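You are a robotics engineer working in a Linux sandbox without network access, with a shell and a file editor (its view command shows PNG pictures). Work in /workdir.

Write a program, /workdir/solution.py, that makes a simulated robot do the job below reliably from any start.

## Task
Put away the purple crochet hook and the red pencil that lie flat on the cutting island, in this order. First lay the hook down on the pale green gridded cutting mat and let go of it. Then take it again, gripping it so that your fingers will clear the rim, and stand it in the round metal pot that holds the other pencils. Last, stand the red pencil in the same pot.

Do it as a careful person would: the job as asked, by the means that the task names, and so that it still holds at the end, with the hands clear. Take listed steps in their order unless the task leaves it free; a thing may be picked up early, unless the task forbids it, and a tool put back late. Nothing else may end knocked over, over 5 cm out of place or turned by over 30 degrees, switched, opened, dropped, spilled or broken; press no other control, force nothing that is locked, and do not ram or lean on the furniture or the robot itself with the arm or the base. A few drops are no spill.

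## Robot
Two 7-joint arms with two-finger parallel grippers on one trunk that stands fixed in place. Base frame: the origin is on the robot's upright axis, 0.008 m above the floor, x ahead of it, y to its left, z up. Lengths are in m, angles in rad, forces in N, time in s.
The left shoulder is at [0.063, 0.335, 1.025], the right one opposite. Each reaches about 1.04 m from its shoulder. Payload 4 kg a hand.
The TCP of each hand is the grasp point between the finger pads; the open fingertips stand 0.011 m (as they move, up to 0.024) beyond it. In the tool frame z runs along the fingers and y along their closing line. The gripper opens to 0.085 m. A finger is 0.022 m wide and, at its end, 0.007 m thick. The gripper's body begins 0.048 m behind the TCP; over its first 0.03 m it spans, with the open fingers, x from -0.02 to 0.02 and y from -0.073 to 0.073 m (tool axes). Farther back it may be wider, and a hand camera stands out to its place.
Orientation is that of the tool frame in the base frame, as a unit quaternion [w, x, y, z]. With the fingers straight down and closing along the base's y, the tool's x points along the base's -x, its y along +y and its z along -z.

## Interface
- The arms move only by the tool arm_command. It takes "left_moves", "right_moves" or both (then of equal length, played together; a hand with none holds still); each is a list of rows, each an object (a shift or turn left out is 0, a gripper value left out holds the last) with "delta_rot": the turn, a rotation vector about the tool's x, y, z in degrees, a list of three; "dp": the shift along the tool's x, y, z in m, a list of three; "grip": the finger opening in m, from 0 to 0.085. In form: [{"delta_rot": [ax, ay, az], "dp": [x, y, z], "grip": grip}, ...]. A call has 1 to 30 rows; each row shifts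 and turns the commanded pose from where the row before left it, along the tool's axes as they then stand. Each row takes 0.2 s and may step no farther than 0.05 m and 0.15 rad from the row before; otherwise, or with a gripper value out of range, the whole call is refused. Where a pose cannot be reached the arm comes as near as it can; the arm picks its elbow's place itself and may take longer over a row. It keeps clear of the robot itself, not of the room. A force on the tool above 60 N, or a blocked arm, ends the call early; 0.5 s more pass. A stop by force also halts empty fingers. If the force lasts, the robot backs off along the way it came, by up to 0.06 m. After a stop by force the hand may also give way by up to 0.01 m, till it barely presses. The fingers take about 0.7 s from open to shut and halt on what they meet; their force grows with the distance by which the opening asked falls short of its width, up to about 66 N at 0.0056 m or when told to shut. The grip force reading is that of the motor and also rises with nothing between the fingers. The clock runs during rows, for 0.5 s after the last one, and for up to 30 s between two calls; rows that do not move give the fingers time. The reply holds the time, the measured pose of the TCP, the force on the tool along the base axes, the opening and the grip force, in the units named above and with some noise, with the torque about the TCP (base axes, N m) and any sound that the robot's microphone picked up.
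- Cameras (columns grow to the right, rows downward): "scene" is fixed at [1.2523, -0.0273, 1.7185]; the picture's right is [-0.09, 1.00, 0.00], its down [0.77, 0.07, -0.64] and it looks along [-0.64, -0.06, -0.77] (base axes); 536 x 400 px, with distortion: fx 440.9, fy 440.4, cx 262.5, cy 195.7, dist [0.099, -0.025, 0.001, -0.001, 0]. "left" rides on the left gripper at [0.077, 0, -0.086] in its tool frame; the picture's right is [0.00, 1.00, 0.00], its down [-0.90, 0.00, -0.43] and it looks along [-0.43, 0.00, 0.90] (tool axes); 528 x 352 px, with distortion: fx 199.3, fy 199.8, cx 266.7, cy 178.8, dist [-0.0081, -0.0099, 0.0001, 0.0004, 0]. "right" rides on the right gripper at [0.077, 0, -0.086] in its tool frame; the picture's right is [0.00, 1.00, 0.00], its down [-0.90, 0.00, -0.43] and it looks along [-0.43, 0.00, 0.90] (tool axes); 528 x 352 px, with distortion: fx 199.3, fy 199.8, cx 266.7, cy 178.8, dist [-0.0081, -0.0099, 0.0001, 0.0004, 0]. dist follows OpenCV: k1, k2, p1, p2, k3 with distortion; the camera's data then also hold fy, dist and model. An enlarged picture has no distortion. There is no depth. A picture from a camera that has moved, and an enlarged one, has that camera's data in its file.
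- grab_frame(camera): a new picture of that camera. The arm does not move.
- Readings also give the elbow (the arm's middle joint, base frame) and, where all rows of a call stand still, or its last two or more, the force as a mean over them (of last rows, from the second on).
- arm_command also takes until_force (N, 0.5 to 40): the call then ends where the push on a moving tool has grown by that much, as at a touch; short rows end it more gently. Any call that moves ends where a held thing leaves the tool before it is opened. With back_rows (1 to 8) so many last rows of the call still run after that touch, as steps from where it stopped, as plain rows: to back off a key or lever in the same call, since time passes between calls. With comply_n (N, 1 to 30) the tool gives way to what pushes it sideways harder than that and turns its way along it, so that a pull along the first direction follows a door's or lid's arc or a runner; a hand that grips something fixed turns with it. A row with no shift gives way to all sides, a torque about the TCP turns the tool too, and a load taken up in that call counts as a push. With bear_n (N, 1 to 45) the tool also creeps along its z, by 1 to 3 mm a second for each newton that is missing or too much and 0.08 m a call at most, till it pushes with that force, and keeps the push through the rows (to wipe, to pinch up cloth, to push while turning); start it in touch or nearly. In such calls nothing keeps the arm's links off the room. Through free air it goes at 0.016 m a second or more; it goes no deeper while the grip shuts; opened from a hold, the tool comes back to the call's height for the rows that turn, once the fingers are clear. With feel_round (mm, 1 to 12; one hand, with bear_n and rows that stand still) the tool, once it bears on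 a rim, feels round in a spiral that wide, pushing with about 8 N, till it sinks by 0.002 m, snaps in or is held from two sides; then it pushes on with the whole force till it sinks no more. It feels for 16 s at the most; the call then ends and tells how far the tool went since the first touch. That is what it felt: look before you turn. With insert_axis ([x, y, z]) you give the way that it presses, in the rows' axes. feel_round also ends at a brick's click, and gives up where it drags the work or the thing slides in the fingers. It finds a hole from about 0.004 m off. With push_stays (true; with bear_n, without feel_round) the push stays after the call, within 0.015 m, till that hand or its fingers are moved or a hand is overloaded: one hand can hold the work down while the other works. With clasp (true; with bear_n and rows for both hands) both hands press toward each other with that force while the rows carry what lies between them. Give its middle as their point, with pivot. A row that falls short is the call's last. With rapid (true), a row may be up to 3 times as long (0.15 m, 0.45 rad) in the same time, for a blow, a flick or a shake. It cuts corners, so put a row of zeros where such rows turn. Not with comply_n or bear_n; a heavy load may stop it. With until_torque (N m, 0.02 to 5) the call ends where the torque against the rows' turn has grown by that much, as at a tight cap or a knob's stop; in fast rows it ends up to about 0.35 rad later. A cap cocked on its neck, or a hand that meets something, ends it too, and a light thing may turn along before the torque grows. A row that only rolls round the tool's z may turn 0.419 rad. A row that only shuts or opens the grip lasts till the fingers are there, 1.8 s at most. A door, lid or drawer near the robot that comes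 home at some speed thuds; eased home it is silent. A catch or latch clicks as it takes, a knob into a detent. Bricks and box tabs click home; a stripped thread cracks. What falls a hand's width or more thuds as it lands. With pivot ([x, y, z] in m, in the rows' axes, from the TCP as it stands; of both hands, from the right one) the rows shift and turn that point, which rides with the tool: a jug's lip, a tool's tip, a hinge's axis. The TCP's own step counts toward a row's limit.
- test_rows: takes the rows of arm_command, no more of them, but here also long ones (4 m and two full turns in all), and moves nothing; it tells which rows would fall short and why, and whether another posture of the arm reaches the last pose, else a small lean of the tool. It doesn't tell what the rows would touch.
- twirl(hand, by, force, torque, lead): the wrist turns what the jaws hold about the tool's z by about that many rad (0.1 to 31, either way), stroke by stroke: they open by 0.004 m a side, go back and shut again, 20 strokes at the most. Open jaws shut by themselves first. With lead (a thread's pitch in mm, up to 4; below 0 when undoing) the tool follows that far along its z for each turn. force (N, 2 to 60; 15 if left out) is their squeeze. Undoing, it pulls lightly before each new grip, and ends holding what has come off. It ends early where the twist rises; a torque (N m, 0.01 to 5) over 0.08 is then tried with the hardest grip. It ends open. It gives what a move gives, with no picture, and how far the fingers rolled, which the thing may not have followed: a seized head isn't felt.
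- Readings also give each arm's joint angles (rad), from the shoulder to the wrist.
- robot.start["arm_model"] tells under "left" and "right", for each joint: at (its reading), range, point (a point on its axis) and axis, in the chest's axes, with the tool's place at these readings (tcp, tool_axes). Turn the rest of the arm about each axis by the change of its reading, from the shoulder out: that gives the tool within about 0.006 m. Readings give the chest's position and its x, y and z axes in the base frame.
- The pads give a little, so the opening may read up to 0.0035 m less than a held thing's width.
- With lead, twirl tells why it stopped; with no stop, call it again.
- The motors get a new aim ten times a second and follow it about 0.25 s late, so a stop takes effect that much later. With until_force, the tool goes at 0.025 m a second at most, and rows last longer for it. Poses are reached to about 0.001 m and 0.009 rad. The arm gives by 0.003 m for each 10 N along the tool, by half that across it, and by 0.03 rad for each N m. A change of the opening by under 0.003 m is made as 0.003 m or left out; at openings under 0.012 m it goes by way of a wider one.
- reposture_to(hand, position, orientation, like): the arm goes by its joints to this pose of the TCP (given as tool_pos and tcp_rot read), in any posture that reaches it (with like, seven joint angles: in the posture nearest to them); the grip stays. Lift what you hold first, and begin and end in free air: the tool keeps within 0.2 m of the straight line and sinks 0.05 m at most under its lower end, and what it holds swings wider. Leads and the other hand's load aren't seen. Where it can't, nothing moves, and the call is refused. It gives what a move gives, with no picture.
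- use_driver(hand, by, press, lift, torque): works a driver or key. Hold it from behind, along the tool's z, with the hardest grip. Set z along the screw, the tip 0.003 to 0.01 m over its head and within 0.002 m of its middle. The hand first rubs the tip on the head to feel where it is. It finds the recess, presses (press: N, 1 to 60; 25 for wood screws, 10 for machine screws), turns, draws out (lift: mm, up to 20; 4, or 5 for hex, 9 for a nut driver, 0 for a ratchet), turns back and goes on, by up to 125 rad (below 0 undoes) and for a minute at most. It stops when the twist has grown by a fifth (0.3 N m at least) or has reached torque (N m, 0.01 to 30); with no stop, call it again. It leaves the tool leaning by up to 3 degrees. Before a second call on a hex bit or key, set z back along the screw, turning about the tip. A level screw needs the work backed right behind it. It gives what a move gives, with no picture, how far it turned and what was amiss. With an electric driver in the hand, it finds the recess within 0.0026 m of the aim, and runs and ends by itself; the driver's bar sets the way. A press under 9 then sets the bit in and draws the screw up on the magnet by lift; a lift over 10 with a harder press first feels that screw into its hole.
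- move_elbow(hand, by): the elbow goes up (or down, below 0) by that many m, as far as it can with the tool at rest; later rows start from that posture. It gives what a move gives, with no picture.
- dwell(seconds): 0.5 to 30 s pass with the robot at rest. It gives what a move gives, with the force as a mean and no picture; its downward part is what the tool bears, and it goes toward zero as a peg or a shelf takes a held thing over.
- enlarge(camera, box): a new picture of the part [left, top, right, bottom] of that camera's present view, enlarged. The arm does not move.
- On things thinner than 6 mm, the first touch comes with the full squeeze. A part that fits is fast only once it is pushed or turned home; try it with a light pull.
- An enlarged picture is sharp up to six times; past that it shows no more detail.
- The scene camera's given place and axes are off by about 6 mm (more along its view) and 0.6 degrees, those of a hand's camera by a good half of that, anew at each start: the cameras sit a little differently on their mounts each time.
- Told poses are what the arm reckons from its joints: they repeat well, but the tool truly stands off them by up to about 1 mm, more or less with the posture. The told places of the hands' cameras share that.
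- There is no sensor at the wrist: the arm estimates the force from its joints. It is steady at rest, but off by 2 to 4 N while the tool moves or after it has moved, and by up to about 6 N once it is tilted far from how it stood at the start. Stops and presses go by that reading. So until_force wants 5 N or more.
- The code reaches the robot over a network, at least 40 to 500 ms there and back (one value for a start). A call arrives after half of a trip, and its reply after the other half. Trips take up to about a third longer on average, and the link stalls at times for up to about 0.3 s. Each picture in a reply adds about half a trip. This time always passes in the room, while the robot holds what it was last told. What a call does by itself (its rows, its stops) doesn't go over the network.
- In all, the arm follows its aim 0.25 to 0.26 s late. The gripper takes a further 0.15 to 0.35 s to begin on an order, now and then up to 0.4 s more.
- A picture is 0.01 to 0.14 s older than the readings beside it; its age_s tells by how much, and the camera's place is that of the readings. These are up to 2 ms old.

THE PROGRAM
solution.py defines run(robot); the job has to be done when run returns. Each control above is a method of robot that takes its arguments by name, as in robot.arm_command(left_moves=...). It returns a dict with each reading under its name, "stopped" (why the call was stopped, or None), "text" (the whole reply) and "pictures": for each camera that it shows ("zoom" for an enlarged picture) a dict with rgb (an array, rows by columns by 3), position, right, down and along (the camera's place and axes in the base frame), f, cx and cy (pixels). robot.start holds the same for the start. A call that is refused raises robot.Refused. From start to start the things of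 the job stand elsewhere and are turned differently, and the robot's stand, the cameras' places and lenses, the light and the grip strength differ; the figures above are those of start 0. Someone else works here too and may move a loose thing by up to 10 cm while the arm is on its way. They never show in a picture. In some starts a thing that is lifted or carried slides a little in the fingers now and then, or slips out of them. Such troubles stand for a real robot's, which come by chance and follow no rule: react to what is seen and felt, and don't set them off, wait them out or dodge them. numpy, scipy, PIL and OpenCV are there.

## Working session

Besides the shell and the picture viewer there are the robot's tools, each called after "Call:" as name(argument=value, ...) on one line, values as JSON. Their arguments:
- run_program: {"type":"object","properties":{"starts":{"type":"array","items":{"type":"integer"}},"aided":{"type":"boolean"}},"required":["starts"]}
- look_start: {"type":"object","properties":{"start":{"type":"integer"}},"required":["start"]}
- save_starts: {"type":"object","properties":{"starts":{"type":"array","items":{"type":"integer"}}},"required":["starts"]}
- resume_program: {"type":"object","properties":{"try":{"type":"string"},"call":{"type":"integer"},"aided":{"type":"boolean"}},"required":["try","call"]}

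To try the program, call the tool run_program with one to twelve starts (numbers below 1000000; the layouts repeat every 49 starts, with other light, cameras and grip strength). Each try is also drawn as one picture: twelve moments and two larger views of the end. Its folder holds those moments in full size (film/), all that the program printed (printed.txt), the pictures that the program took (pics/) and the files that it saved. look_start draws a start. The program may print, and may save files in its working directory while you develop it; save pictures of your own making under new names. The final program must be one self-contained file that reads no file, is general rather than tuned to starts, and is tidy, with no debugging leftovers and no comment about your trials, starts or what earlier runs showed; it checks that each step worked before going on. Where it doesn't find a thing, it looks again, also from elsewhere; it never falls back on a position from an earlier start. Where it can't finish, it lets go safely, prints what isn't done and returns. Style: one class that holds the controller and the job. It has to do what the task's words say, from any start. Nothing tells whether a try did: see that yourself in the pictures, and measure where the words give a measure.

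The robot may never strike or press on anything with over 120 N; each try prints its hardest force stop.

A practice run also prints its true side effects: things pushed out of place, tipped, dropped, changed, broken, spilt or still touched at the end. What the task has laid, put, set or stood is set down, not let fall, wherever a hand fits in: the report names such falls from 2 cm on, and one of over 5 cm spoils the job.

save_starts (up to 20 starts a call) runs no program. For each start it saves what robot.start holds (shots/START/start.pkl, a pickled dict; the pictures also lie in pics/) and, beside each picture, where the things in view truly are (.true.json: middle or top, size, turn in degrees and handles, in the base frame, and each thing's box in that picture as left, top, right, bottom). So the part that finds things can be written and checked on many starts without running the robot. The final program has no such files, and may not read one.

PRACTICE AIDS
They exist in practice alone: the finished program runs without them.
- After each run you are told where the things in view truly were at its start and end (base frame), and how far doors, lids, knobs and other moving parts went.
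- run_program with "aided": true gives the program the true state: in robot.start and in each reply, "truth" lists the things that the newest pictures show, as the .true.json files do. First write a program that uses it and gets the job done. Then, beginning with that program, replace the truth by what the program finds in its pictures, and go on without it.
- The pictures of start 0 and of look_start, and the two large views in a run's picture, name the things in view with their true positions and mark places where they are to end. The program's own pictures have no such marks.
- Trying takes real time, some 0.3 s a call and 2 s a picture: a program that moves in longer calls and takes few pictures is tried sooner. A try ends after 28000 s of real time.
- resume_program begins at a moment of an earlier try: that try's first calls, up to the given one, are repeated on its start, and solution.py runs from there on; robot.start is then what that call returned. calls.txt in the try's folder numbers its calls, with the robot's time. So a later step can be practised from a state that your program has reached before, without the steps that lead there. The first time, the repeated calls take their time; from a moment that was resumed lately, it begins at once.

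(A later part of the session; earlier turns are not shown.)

```bash
cd /workdir && ls && cat build.sh && wc -l src/*.py && cat src/a_head.py src/e_steps.py
```

```text
__pycache__
build.sh
dbg.txt
dev
final_v1.py
pics
runs
shots
solution.py
src
src_old
src_v10
src_v2
src_v3
src_v4
src_v5
src_v6
src_v7
src_v8
src_v9
start0
view
#!/bin/bash
cd /workdir
python3 - "$1" <<'PY'
import re,sys
parts=[open('src/'+f).read().strip('\n') for f in ('a_head.py','b_move.py','c_see.py','d_plan.py','e_steps.py')]
s=parts[0]+'\n\n\n'+'\n\n'.join(parts[1:])+'\n'
if sys.argv[1]=='final': s=''.join(l for l in s.splitlines(True) if not l.strip().startswith('self.debug'))
else: s+=open('dev/debug.py').read()
open('solution.py','w').write(s)
PY
python3 -m py_compile solution.py && wc -l solution.py
  182 src/a_head.py
  141 src/b_move.py
  476 src/c_see.py
  251 src/d_plan.py
  319 src/e_steps.py
 1369 total
"""Put away a crochet hook and a red pencil.

The hand cameras survey the island. The hook is laid on the bare cutting mat and
let go. It is taken again near its tip with the hand leaning far over, swung
upright, and set down butt first in a gap between the pencils in the pot, with
the fingers above the rim. The red pencil follows it into the pot. A rod that
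lies so that its tip can't be taken is first laid down another way round.
"""
from collections import namedtuple
from contextlib import suppress
from itertools import product

import cv2
import numpy as np
from scipy import ndimage
from scipy.spatial import cKDTree
from scipy.spatial.transform import Rotation

# A rod's length, the length, width and height of its coloured body from the butt on, the width
# of the neck beyond that, and how far from the butt it can be gripped.
Rod = namedtuple("Rod", "length body width height neck reaches")
# A grasp: the hand, the rod, the pinched point in the tool frame, its distance from the butt,
# the turn of the camera's side from the rod's way (0 or pi), and the hand's lean along the rod.
Grasp = namedtuple("Grasp", "hand name point reach turn pitch")
# A picture in log colour, the pixels that the own gripper doesn't hide, and the camera matrix.
View = namedtuple("View", "image valid matrix")

RODS = {"hook": Rod(0.146, 0.090, 0.012, 0.011, 0.006, (0.014, 0.03, 0.05, 0.072, 0.135)),
        "pencil": Rod(0.160, 0.145, 0.009, 0.008, 0.006, (0.014, 0.04, 0.075, 0.11, 0.141))}
POT_RADIUS, POT_HEIGHT, POT_FLOOR, PENCIL_FEET, PENCIL_TOPS = 0.052, 0.120, 0.004, 0.0245, 0.195
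MAT_THICKNESS, RIM_MARGIN, PENCIL_LEAN, WORST_SAG = 0.003, 0.007, 0.15, 0.5

HANDS = {"left": 1, "right": -1}
UP = np.array([0.0, 0.0, 1.0])
CAMERA = np.array([0.077, 0.0, -0.086])
UPPER_ARM, FOREARM, WRIST = 0.421, 0.314, 0.309
USUAL_POSTURE = [0.0, 0.0, 0.0, 1.3, 0.0, 1.3, 0.0]
ELBOW_SWIVELS = np.radians([0, -50, 45, 90])[:, None]
FINGERTIP, HALF_FINGER, WIDE_OPEN = 0.024, 0.011, 0.085
EYE_HEIGHT, LONGEST_SPAN = 1.34, 0.729
HOVER, PLAY, PAD_LIFT = 0.035, 0.016, 0.001
STEP_COST, WORST_COST, MOST_STEPS, MOST_TROUBLES = 7.0, 400.0, 60, 18

# The map of the work area in front of the robot.
MAP_CORNER, MAP_SHAPE, CELL = np.array([0.2, -0.7]), (260, 350), 0.004


class Trouble(Exception):
    """A step did not work out. Its weight is how much of the job's patience that uses up."""

    def __init__(self, reason, weight=1):
        super().__init__(reason)
        self.weight = weight


def way(heading):
    """The level unit vectors of headings."""
    return np.stack([np.cos(heading), np.sin(heading), np.zeros_like(heading, float)], -1)


def bearing(vector):
    return np.arctan2(vector[..., 1], vector[..., 0])


def wrap(angle):
    return (angle + np.pi) % (2 * np.pi) - np.pi


def norm(vector):
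    return np.linalg.norm(vector, axis=-1)


def dot(a, b):
    return np.sum(a * b, -1)


def excess(value, start, scale):
    """A cost that sets in where value passes start and is 1 one scale farther on."""
    return np.maximum((value - start) / scale, 0) ** 2


def middle(values):
    """The median along the first axis of the values that are known."""
    return np.ma.median(np.ma.masked_invalid(values), axis=0).filled(np.nan)


def tool_axes(angles):
    """Tool axes, as columns, for heading, pitch and roll. The camera's side faces the heading,
    the fingers swing that way by pitch from straight down, and the hand leans left by roll."""
    heading, pitch, roll = angles[..., 0], angles[..., 1:2], angles[..., 2:]
    ahead, top = way(heading), np.cos(roll) * UP + np.sin(roll) * way(heading + np.pi / 2)
    x, z = np.cos(pitch) * ahead + np.sin(pitch) * top, np.sin(pitch) * ahead - np.cos(pitch) * top
    return np.stack([x, np.cross(z, x), z], -1)


def tool_pose(tcp, axes):
    """Poses: the place of the TCP followed by heading, pitch and roll."""
    heading = bearing(axes[..., 1]) + np.pi / 2
    pitch = np.arctan2(dot(axes[..., 2], way(heading)), dot(axes[..., 0], way(heading)))
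    return np.concatenate([tcp, np.stack([heading, pitch, np.arcsin(axes[..., 2, 1])], -1)], -1)


def camera_pose(eye, heading, pitch):
    """The pose that puts a hand's camera at a place."""
    angles = np.array([heading, pitch, 0.0])
    return np.r_[eye - tool_axes(angles) @ CAMERA, angles]


def raised(poses, height):
    return poses + np.array([0, 0, height, 0, 0, 0])


def tipping(heading, angle):
    """Rotation matrices that tip what is upright by an angle toward a heading."""
    turns = np.asarray(angle)[..., None] * way(heading + np.pi / 2)
    return Rotation.from_rotvec(turns.reshape(-1, 3)).as_matrix().reshape(*turns.shape, 3)


def rod_in_hand(grasp):
    """The butt and the direction of a held rod in the tool frame."""
    axis = np.cos(grasp.turn) * np.array([np.cos(grasp.pitch), 0, np.sin(grasp.pitch)])
    return grasp.point - grasp.reach * axis, axis


def thickness(grasp):
    rod = RODS[grasp.name]
    return rod.width if grasp.reach < rod.body else rod.neck


def along_rod(place, distances):
    """Points on a rod whose place is its butt followed by its heading and its slope."""
    ahead = np.cos(place[4]) * way(place[3]) + np.sin(place[4]) * UP
    return place[:3] + np.asarray(distances)[..., None] * ahead


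def swung(place, reach, angle):
    """The place of a rod that is turned level about a point so far from its butt."""
    turned = place + [0, 0, 0, angle, 0]
    return np.r_[place[:3] + along_rod(place, reach) - along_rod(turned, reach), turned[3:]]


def project(matrix, points):
    seen = points @ matrix[:, :3].T + matrix[:, 3]
    return seen[..., :2] / np.maximum(seen[..., 2:], 1e-6)


def sample(image, pixels):
    """The values of an image at a two-dimensional array of pixels; zero outside it."""
    pixels = np.clip(pixels, -9, 9999).astype(np.float32)
    return cv2.remap(image, pixels[..., 0], pixels[..., 1], cv2.INTER_LINEAR)


def disc(radius):
    return cv2.getStructuringElement(cv2.MORPH_ELLIPSE, (2 * radius + 1, 2 * radius + 1))


def hand_spheres(opening):
    """Spheres (x, y, z, radius) in the tool frame that fill out the gripper and the wrist."""
    back = np.sqrt(0.0572 ** 2 - (opening / 2 - 0.005) ** 2) - 0.0572
    pad, spheres = opening / 2, []
    joint, knuckle = np.array([pad + 0.026, back - 0.028]), np.array([0.054 + 0.1 * opening, 1.5 * back - 0.064])
    for side, face in product((-1, 1), (-1, 1)):
        spheres += [(face * 0.007, side * (pad + 0.0035), back + 0.020, 0.0045),
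                    (face * 0.005, side * (pad + 0.007), back + 0.010, 0.0075),
                    (face * 0.005, side * (pad + 0.007), back - 0.003, 0.0075),
                    (face * 0.006, side * joint[0], joint[1], 0.008)]
        spheres += [(face * 0.012, side * ((pad + 0.009) * (1 - t) + 0.013 * t),
                     (back - 0.019) * (1 - t) - 0.077 * t, 0.008) for t in (0, 0.3, 0.6)]
    for side in (-1, 1):
        spheres += [(0, side * y, z, 0.013) for y, z in ((joint + knuckle) / 2, knuckle, (0.04, -0.08))]
        spheres += [(0, side * 0.014, -0.088, 0.028), (0.06, side * 0.024, -0.16, 0.026)]
    spheres += [(0, 0, -0.11, 0.039), (0, 0, -0.135, 0.04), (-0.043, 0, -0.097, 0.019), (-0.043, 0, -0.116, 0.019),
                (0.084, 0, -0.10, 0.024), (0.055, 0, -0.112, 0.014), (0, 0, -WRIST, 0.058)]
    spheres += [(0, 0, z, 0.046) for z in (-0.165, -0.2, -0.235, -0.27)]
    return np.array(spheres)


def rod_spheres(grasp):
    """Spheres in the tool frame that fill out a held rod, from its butt to its tip."""
    (butt, axis), rod = rod_in_hand(grasp), RODS[grasp.name]
    along = np.linspace(0.004, rod.length - 0.002, 20)
    return np.c_[butt + along[:, None] * axis, np.where(along < rod.body, rod.width, rod.neck) / 2]

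    # ------------------------------------------------------------------ looking round

    def survey(self):
        """Look over the whole island with both hands, from other places each time."""
        if self.field is None:
            self.follow({hand: raised(self.pose(hand), max(EYE_HEIGHT - 0.11 - self.pose(hand)[2], 0))
                         for hand in HANDS})
        stations = [(0.43, 0.24), (0.55, 0.28), (0.67, 0.24), (0.63, 0.10), (0.47, 0.09), (0.36, 0.14)]
        if self.top is not None:
            stations = list(stations + self.random.uniform([-0.03, 0], [0.01, 0.06], (len(stations), 2)))
        shots = {hand: [] for hand in HANDS}
        for hand in HANDS:
            if self.field is not None:
                self.park(hand)
            self.grip(hand, WIDE_OPEN)
        for pair in zip(stations, stations[::-1]):
            stopped = self.follow({hand: camera_pose(np.array([x, side * y, EYE_HEIGHT]), 0, x)
                                   for (hand, side), (x, y) in zip(HANDS.items(), pair)})
            if stopped:
                raise Trouble(stopped)
            for hand in HANDS:
                shots[hand].append(self.snap(hand, [64, 0, 464, 267]))
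        for hand in HANDS:
            if not self.mount[hand].any():
                self.calibrate(hand, shots[hand])
        self.map_island({hand: [self.view(hand, *shot) for shot in series] for hand, series in shots.items()})

    def map_island(self, views):
        """Set the maps and find the pot and the rods, from each hand's views."""
        self.mapped = self.inspected = False
        mosaic, plain = self.map_surfaces(views, self.map_heights(views))
        views = views["left"] + views["right"]
        pot = self.find_pot(views)
        if pot is None:
            raise Trouble("the pot was not found")
        self.pot, cells = pot, self.level_grid(MAP_CORNER, MAP_SHAPE, CELL, self.top)
        self.relief[(norm(cells - self.pot) < POT_RADIUS + 0.025) & (self.relief > 0.07)] = 0
        self.relief[norm(cells - self.pot) < POT_RADIUS + 0.008] = 0
        self.lying = {name: self.find_rod(name, views) for name in set(RODS) - self.standing}
        self.lying = {name: place for name, place in self.lying.items() if place is not None}
        self.map_free_top(plain & (norm(cells - self.pot) > POT_RADIUS + 0.02))
        self.tidy_relief(mosaic)
        self.map_gaps()
        self.pencils, self.mapped = [], True
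        self.set_stems([])

    def set_stems(self, stems):
        """Note what stands in the pot. Where nothing is known, there may be pencils all round."""
        ring = way(np.radians(np.arange(0, 360, 10)))
        stems = stems or zip(self.pot + PENCIL_FEET * ring, self.pot + POT_RADIUS * ring + PENCIL_TOPS * UP)
        self.stems = cKDTree(np.vstack([np.linspace(foot, top, 80) for foot, top in stems]))

    def look_round(self, place, half, bottom, top):
        """Views of a block round a place from four sides above it, by the nearer hand."""
        hand = self.held.hand if self.held else min(HANDS, key=lambda h: norm(place[:3] - self.shoulders[h]))
        heading, views = bearing(place[:3] - self.shoulders[hand]), []
        far = norm(place[:2] - self.shoulders[hand][:2])
        back, pitch = max(far - 0.7, 0), 0.6 + 1.5 * max(far - 0.7, 0)
        for ahead, left in ((-0.1, 0), (-0.05, 0.06), (0, 0), (-0.05, -0.06)):
            eye = np.r_[place[:2], EYE_HEIGHT] + (ahead - back) * way(heading) + left * way(heading + np.pi / 2)
            pose = self.within_reach(hand, camera_pose(eye, heading, pitch))
            if views:
                self.go(hand, pose, 0.03)
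            else:
                self.travel(hand, pose)
                if not self.held:
                    self.grip(hand, WIDE_OPEN)
            views.append(self.look_at(hand, self.block(place, half, self.top + bottom, self.top + top)))
        return views

    def glimpse_pot(self):
        """Where the scene camera sees the pot; not a number if it doesn't."""
        rim = self.top + POT_HEIGHT
        pot = self.find_pot([self.look_at("scene", self.block(self.pot, 0.16, rim, rim))], self.pot)
        return np.full(3, np.nan) if pot is None else pot

    def inspect_pot(self):
        """Find the pot's place exactly, its pencils, and which of the rods stand in it."""
        self.glimpse = self.glimpse_pot()
        for half in (0.062, 0.17, 0.062):
            views = self.look_round(self.pot, half, POT_HEIGHT - 0.02, POT_HEIGHT + 0.05)
            pot = self.find_pot(views, self.pot)
            if pot is None:
                continue
            moved, self.pot = norm(pot - self.pot) > 0.015, pot
            if moved:
                self.pencils = []
            elif half < 0.1:
                rods = {name: self.find_standing(name, views) for name in RODS
                        if name not in self.lying and not (self.held and self.held.name == name)}
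                self.standing = {name for name in rods if rods[name]}
                self.pencils += self.find_pencils(views) + self.find_shafts(views)
                self.set_stems(self.pencils + [rods[name] for name in self.standing])
                self.inspected = True
                return
        self.mapped = self.inspected = False
        raise Trouble("the pot is no longer where it was")

    def locate(self, name):
        """Look for a rod round where it was last, then in the pot, then all over the island."""
        place = self.last_seen.pop(name, None)
        if place is not None:
            place = self.find_rod(name, self.look_round(place, 0.2, 0, 0.03), place)
        if place is not None and norm(along_rod(place, RODS[name].length / 2)[:2] - self.pot[:2]) > POT_RADIUS:
            self.lying[name] = place
            return
        self.inspect_pot()
        if name not in self.standing:
            self.survey()
            if name not in self.lying:
                raise Trouble(f"the {name} was not found", weight=4)

    def lose(self, name, near):
        """Forget where a rod is, except roughly."""
        self.lying.pop(name, None)
        self.held, self.last_seen[name] = None, near[:3]

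    # ------------------------------------------------------------------ the steps

    def hover(self, hand, pose, *heights):
        return self.within_reach(hand, np.array([raised(pose, height) for height in heights]))

    def check_hold(self):
        if self.opening(self.held.hand) < 0.003:
            raise Trouble(f"the {self.held.name} has slipped out")

    def feel_top(self, hand):
        """Correct the height of the top, and of all that is on it, by fingertips that rest on the ground."""
        tcp, axes = self.frame(hand)
        shift = tcp[2] - np.abs(axes[2]) @ [HALF_FINGER, self.opening(hand) / 2 + 0.007, FINGERTIP] - self.ground(tcp)
        if -0.012 < shift < 0.007:
            self.felt.append(self.top + shift)
            shift = np.median(self.felt) - self.top
            self.top += shift
            for places in (self.pot, self.spots, *self.lying.values()):
                places[..., 2] += shift

    def confirm(self, hand, name):
        """Make sure from a hovering hand that a rod lies about where it should, and note just where."""
        rod, place = RODS[name], self.lying[name]
        ends = along_rod(place, [-0.03, rod.length + 0.02])
        view = self.look_at(hand, np.vstack([self.block(end, 0.025, end[2], end[2]) for end in ends]))
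        fit = self.fit_rod(name, self.without_pot(view), np.r_[along_rod(place, rod.body / 2), place[3:]])
        seen = fit and np.r_[along_rod(fit[0], -rod.body / 2), fit[0][3:]]
        self.debug = fit and (seen, fit[1], fit[2])
        if not fit or fit[1] < 0.45 or norm(seen[:2] - place[:2]) > 0.012 or abs(seen[3] - place[3]) > 0.1:
            self.lose(name, ends.mean(0))
            raise Trouble(f"the {name} is not where it was expected")
        self.lying[name] = seen
        return seen

    def pick(self, name):
        """Grip a rod that lies flat and lift it a little."""
        grasp, roll, skew = self.choose_grasp(name)
        hand, planned = grasp.hand, self.poses_at(grasp, swung(self.lying[name], grasp.reach, skew), roll)
        self.travel(hand, self.hover(hand, planned, HOVER)[0], thickness(grasp) + PLAY)
        self.missed.append((hand, planned))
        place = self.confirm(hand, name)
        goal = self.poses_at(grasp, swung(place, grasp.reach, skew), roll)
        self.lose(name, along_rod(place, RODS[name].length / 2))
        self.go(hand, self.hover(hand, goal, HOVER - 0.01, 0.011), 0.01)
        if self.touch(hand, goal[2], 0.015 if place[4] == 0 else 0.003):
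            self.feel_top(hand)
            self.go(hand, raised(self.pose(hand), PAD_LIFT - 0.8 * PLAY * abs(np.sin(roll))))
        if self.pose(hand)[2] > goal[2] + 0.008:
            raise Trouble(f"something keeps the hand from the {name}")
        self.grip(hand, 0)
        if not 0.003 < self.opening(hand) < RODS[name].width + 0.003:
            raise Trouble(f"the grip missed the {name}")
        self.held = self.taken = grasp
        self.missed.pop()
        self.go(hand, self.hover(hand, self.pose(hand), HOVER), 0.01)

    def lay(self, spot, roll):
        """Lay the held rod down at a spot and let go of it. One that has sagged is swung down about its butt."""
        hand, name, goal = self.held.hand, self.held.name, self.poses_at(self.taken, spot, roll)
        sags, heights = np.linspace([max(self.held.pitch - self.taken.pitch, 0), HOVER], [0, 0.012], 4).T[..., None]
        shifts = self.held.reach * ((1 - np.cos(sags)) * way(goal[3]) + np.sin(sags) * UP) + heights * UP
        descent = self.within_reach(hand, goal + np.c_[shifts, 0 * shifts])
        self.travel(hand, descent[0])
        self.check_hold()
        self.go(hand, descent[1:], 0.01)
        if not self.touch(hand, goal[2], 0.010):
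            raise Trouble(f"there is nothing to lay the {name} on")
        self.go(hand, raised(self.pose(hand), PAD_LIFT + PLAY / 2 * abs(np.sin(roll))))
        self.grip(hand, self.opening(hand) + PLAY)
        self.held, self.lying[name] = None, spot
        self.laid.add(name)
        self.go(hand, self.hover(hand, self.pose(hand), HOVER), 0.01)
        self.confirm(hand, name)

    def stand(self, path):
        """Lead the held rod into the pot, set it down with the fingers clear of the rim, and let go of it."""
        hand, name = self.held.hand, self.held.name
        self.travel(hand, path[0])
        if not self.can_follow(hand, path, 0.012):
            self.missed.append((hand, path[-1]))
            raise Trouble(f"the {hand} arm can't follow the way into the pot")
        if norm(self.glimpse_pot() - self.glimpse) > 0.015:
            self.inspected = False
            raise Trouble("the pot has been moved")
        seen = self.measure_hold()
        self.check_hold()
        if seen is None:
            self.held = self.taken._replace(pitch=self.taken.pitch + WORST_SAG)
            return self.put_down(False)
        if abs(seen.pitch - self.held.pitch) > 0.05:
            self.held = seen
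            raise Trouble(f"the {name} has turned in the fingers")
        spheres = hand_spheres(self.opening(hand) + PLAY / 2)
        lowest = path[-1, :3] + spheres[:, :3] @ tool_axes(path[-1, 3:]).T
        leeway, near = np.min(self.gaps(lowest, entering=True) - spheres[:, 3]), raised(path[-1], 0.012)
        self.missed.append((hand, path[-1]))
        self.inspected = False
        try:
            self.go(hand, np.vstack([path[path[:, 2] > near[2]], near]), 0.005, until_force=10)
            if self.touch(hand, path[-1, 2], np.clip(leeway, -0.004, 0.004)):
                self.go(hand, raised(self.pose(hand), 2 * PAD_LIFT))
            self.grip(hand, self.opening(hand) + PLAY / 2)
            self.lose(name, self.pot)
            self.missed.pop()
        finally:
            self.withdraw(hand, path)

    def withdraw(self, hand, path):
        """Take a hand back along its path into the pot. A rod that can't be drawn out is left in there."""
        for _ in range(3):
            passed = 1 + np.sum(path[1:, 2] > self.pose(hand)[2] + 0.005)
            self.follow({hand: path[:passed][::-1]}, 0.008)
            if self.pose(hand)[2] > path[0, 2] - 0.02:
                return
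        if self.held:
            self.grip(hand, self.opening(hand) + PLAY / 2)
            self.lose(self.held.name, self.pot)

    def put_down(self, into_pot):
        """Take the held rod into the pot, or else to the spot from which it goes there best."""
        self.check_hold()
        cost, path = self.plan_entry(self.held) if into_pot else (np.inf, None)
        costs, rolls = self.rate_places(self.taken, self.spots, True)
        best = np.argmin(costs + self.outlook)
        if cost < costs[best] + self.outlook[best]:
            self.stand(path)
        else:
            self.lay(self.spots[best], rolls[best])

    def recover(self):
        """After trouble, note a rod that was lost and take low hands up from the top."""
        if self.held and self.opening(self.held.hand) < 0.003:
            self.lose(self.held.name, self.pose(self.held.hand))
        for hand in HANDS:
            pose = self.pose(hand)
            if not self.held and self.opening(hand) < 0.015:
                self.grip(hand, self.opening(hand) + PLAY)
            if self.top and pose[2] < self.top + 0.05:
                self.follow({hand: self.hover(hand, pose, HOVER)}, 0.01)

    def advance(self, name):
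        """Take the next step toward having a rod stand in the pot."""
        if self.mapped and not self.inspected:
            self.inspect_pot()
        elif self.held:
            self.put_down(self.inspected and self.held.name not in self.awaits_mat)
        elif not self.mapped:
            self.survey()
        elif name not in self.lying:
            self.locate(name)
        else:
            if name in self.laid and self.mat[self.cells(along_rod(self.lying[name], [0, RODS[name].length]))].all():
                self.awaits_mat.discard(name)
            self.pick(name)

    def attempt(self, step, *arguments):
        """Take a step, and recover if it goes wrong. Returns the weight of the trouble, if any."""
        try:
            step(*arguments)
            return 0
        except (Trouble, self.robot.Refused) as trouble:
            print(trouble)
            with suppress(Trouble, self.robot.Refused):
                self.recover()
            return getattr(trouble, "weight", 1)

    def let_go(self):
        """Set down what is still held."""
        for _ in range(3):
            if self.held:
                self.attempt(self.put_down, False)
        if self.held:
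            hand = self.held.hand
            self.attempt(self.touch, hand, self.top, 0)
            self.grip(hand, self.opening(hand) + PLAY)
            self.held = None
            self.attempt(self.recover)

    def put_away(self, name):
        """Work at a rod until it is seen to stand in the pot, or there is no hope left of that."""
        troubles = 0
        for _ in range(MOST_STEPS):
            troubles += self.attempt(self.advance, name)
            if name in self.standing or troubles >= MOST_TROUBLES:
                break
        self.let_go()

    def run(self):
        for name in RODS:
            self.put_away(name)
        if self.field is not None:
            for hand in HANDS:
                self.attempt(self.park, hand)
        for name in self.awaits_mat:
            print(f"Not done: the {name} was not laid on the cutting mat.")
        for name in sorted(set(RODS) - self.standing):
            print(f"Not done: the {name} does not stand in the pot.")


def run(robot):
    Job(robot).run()
```

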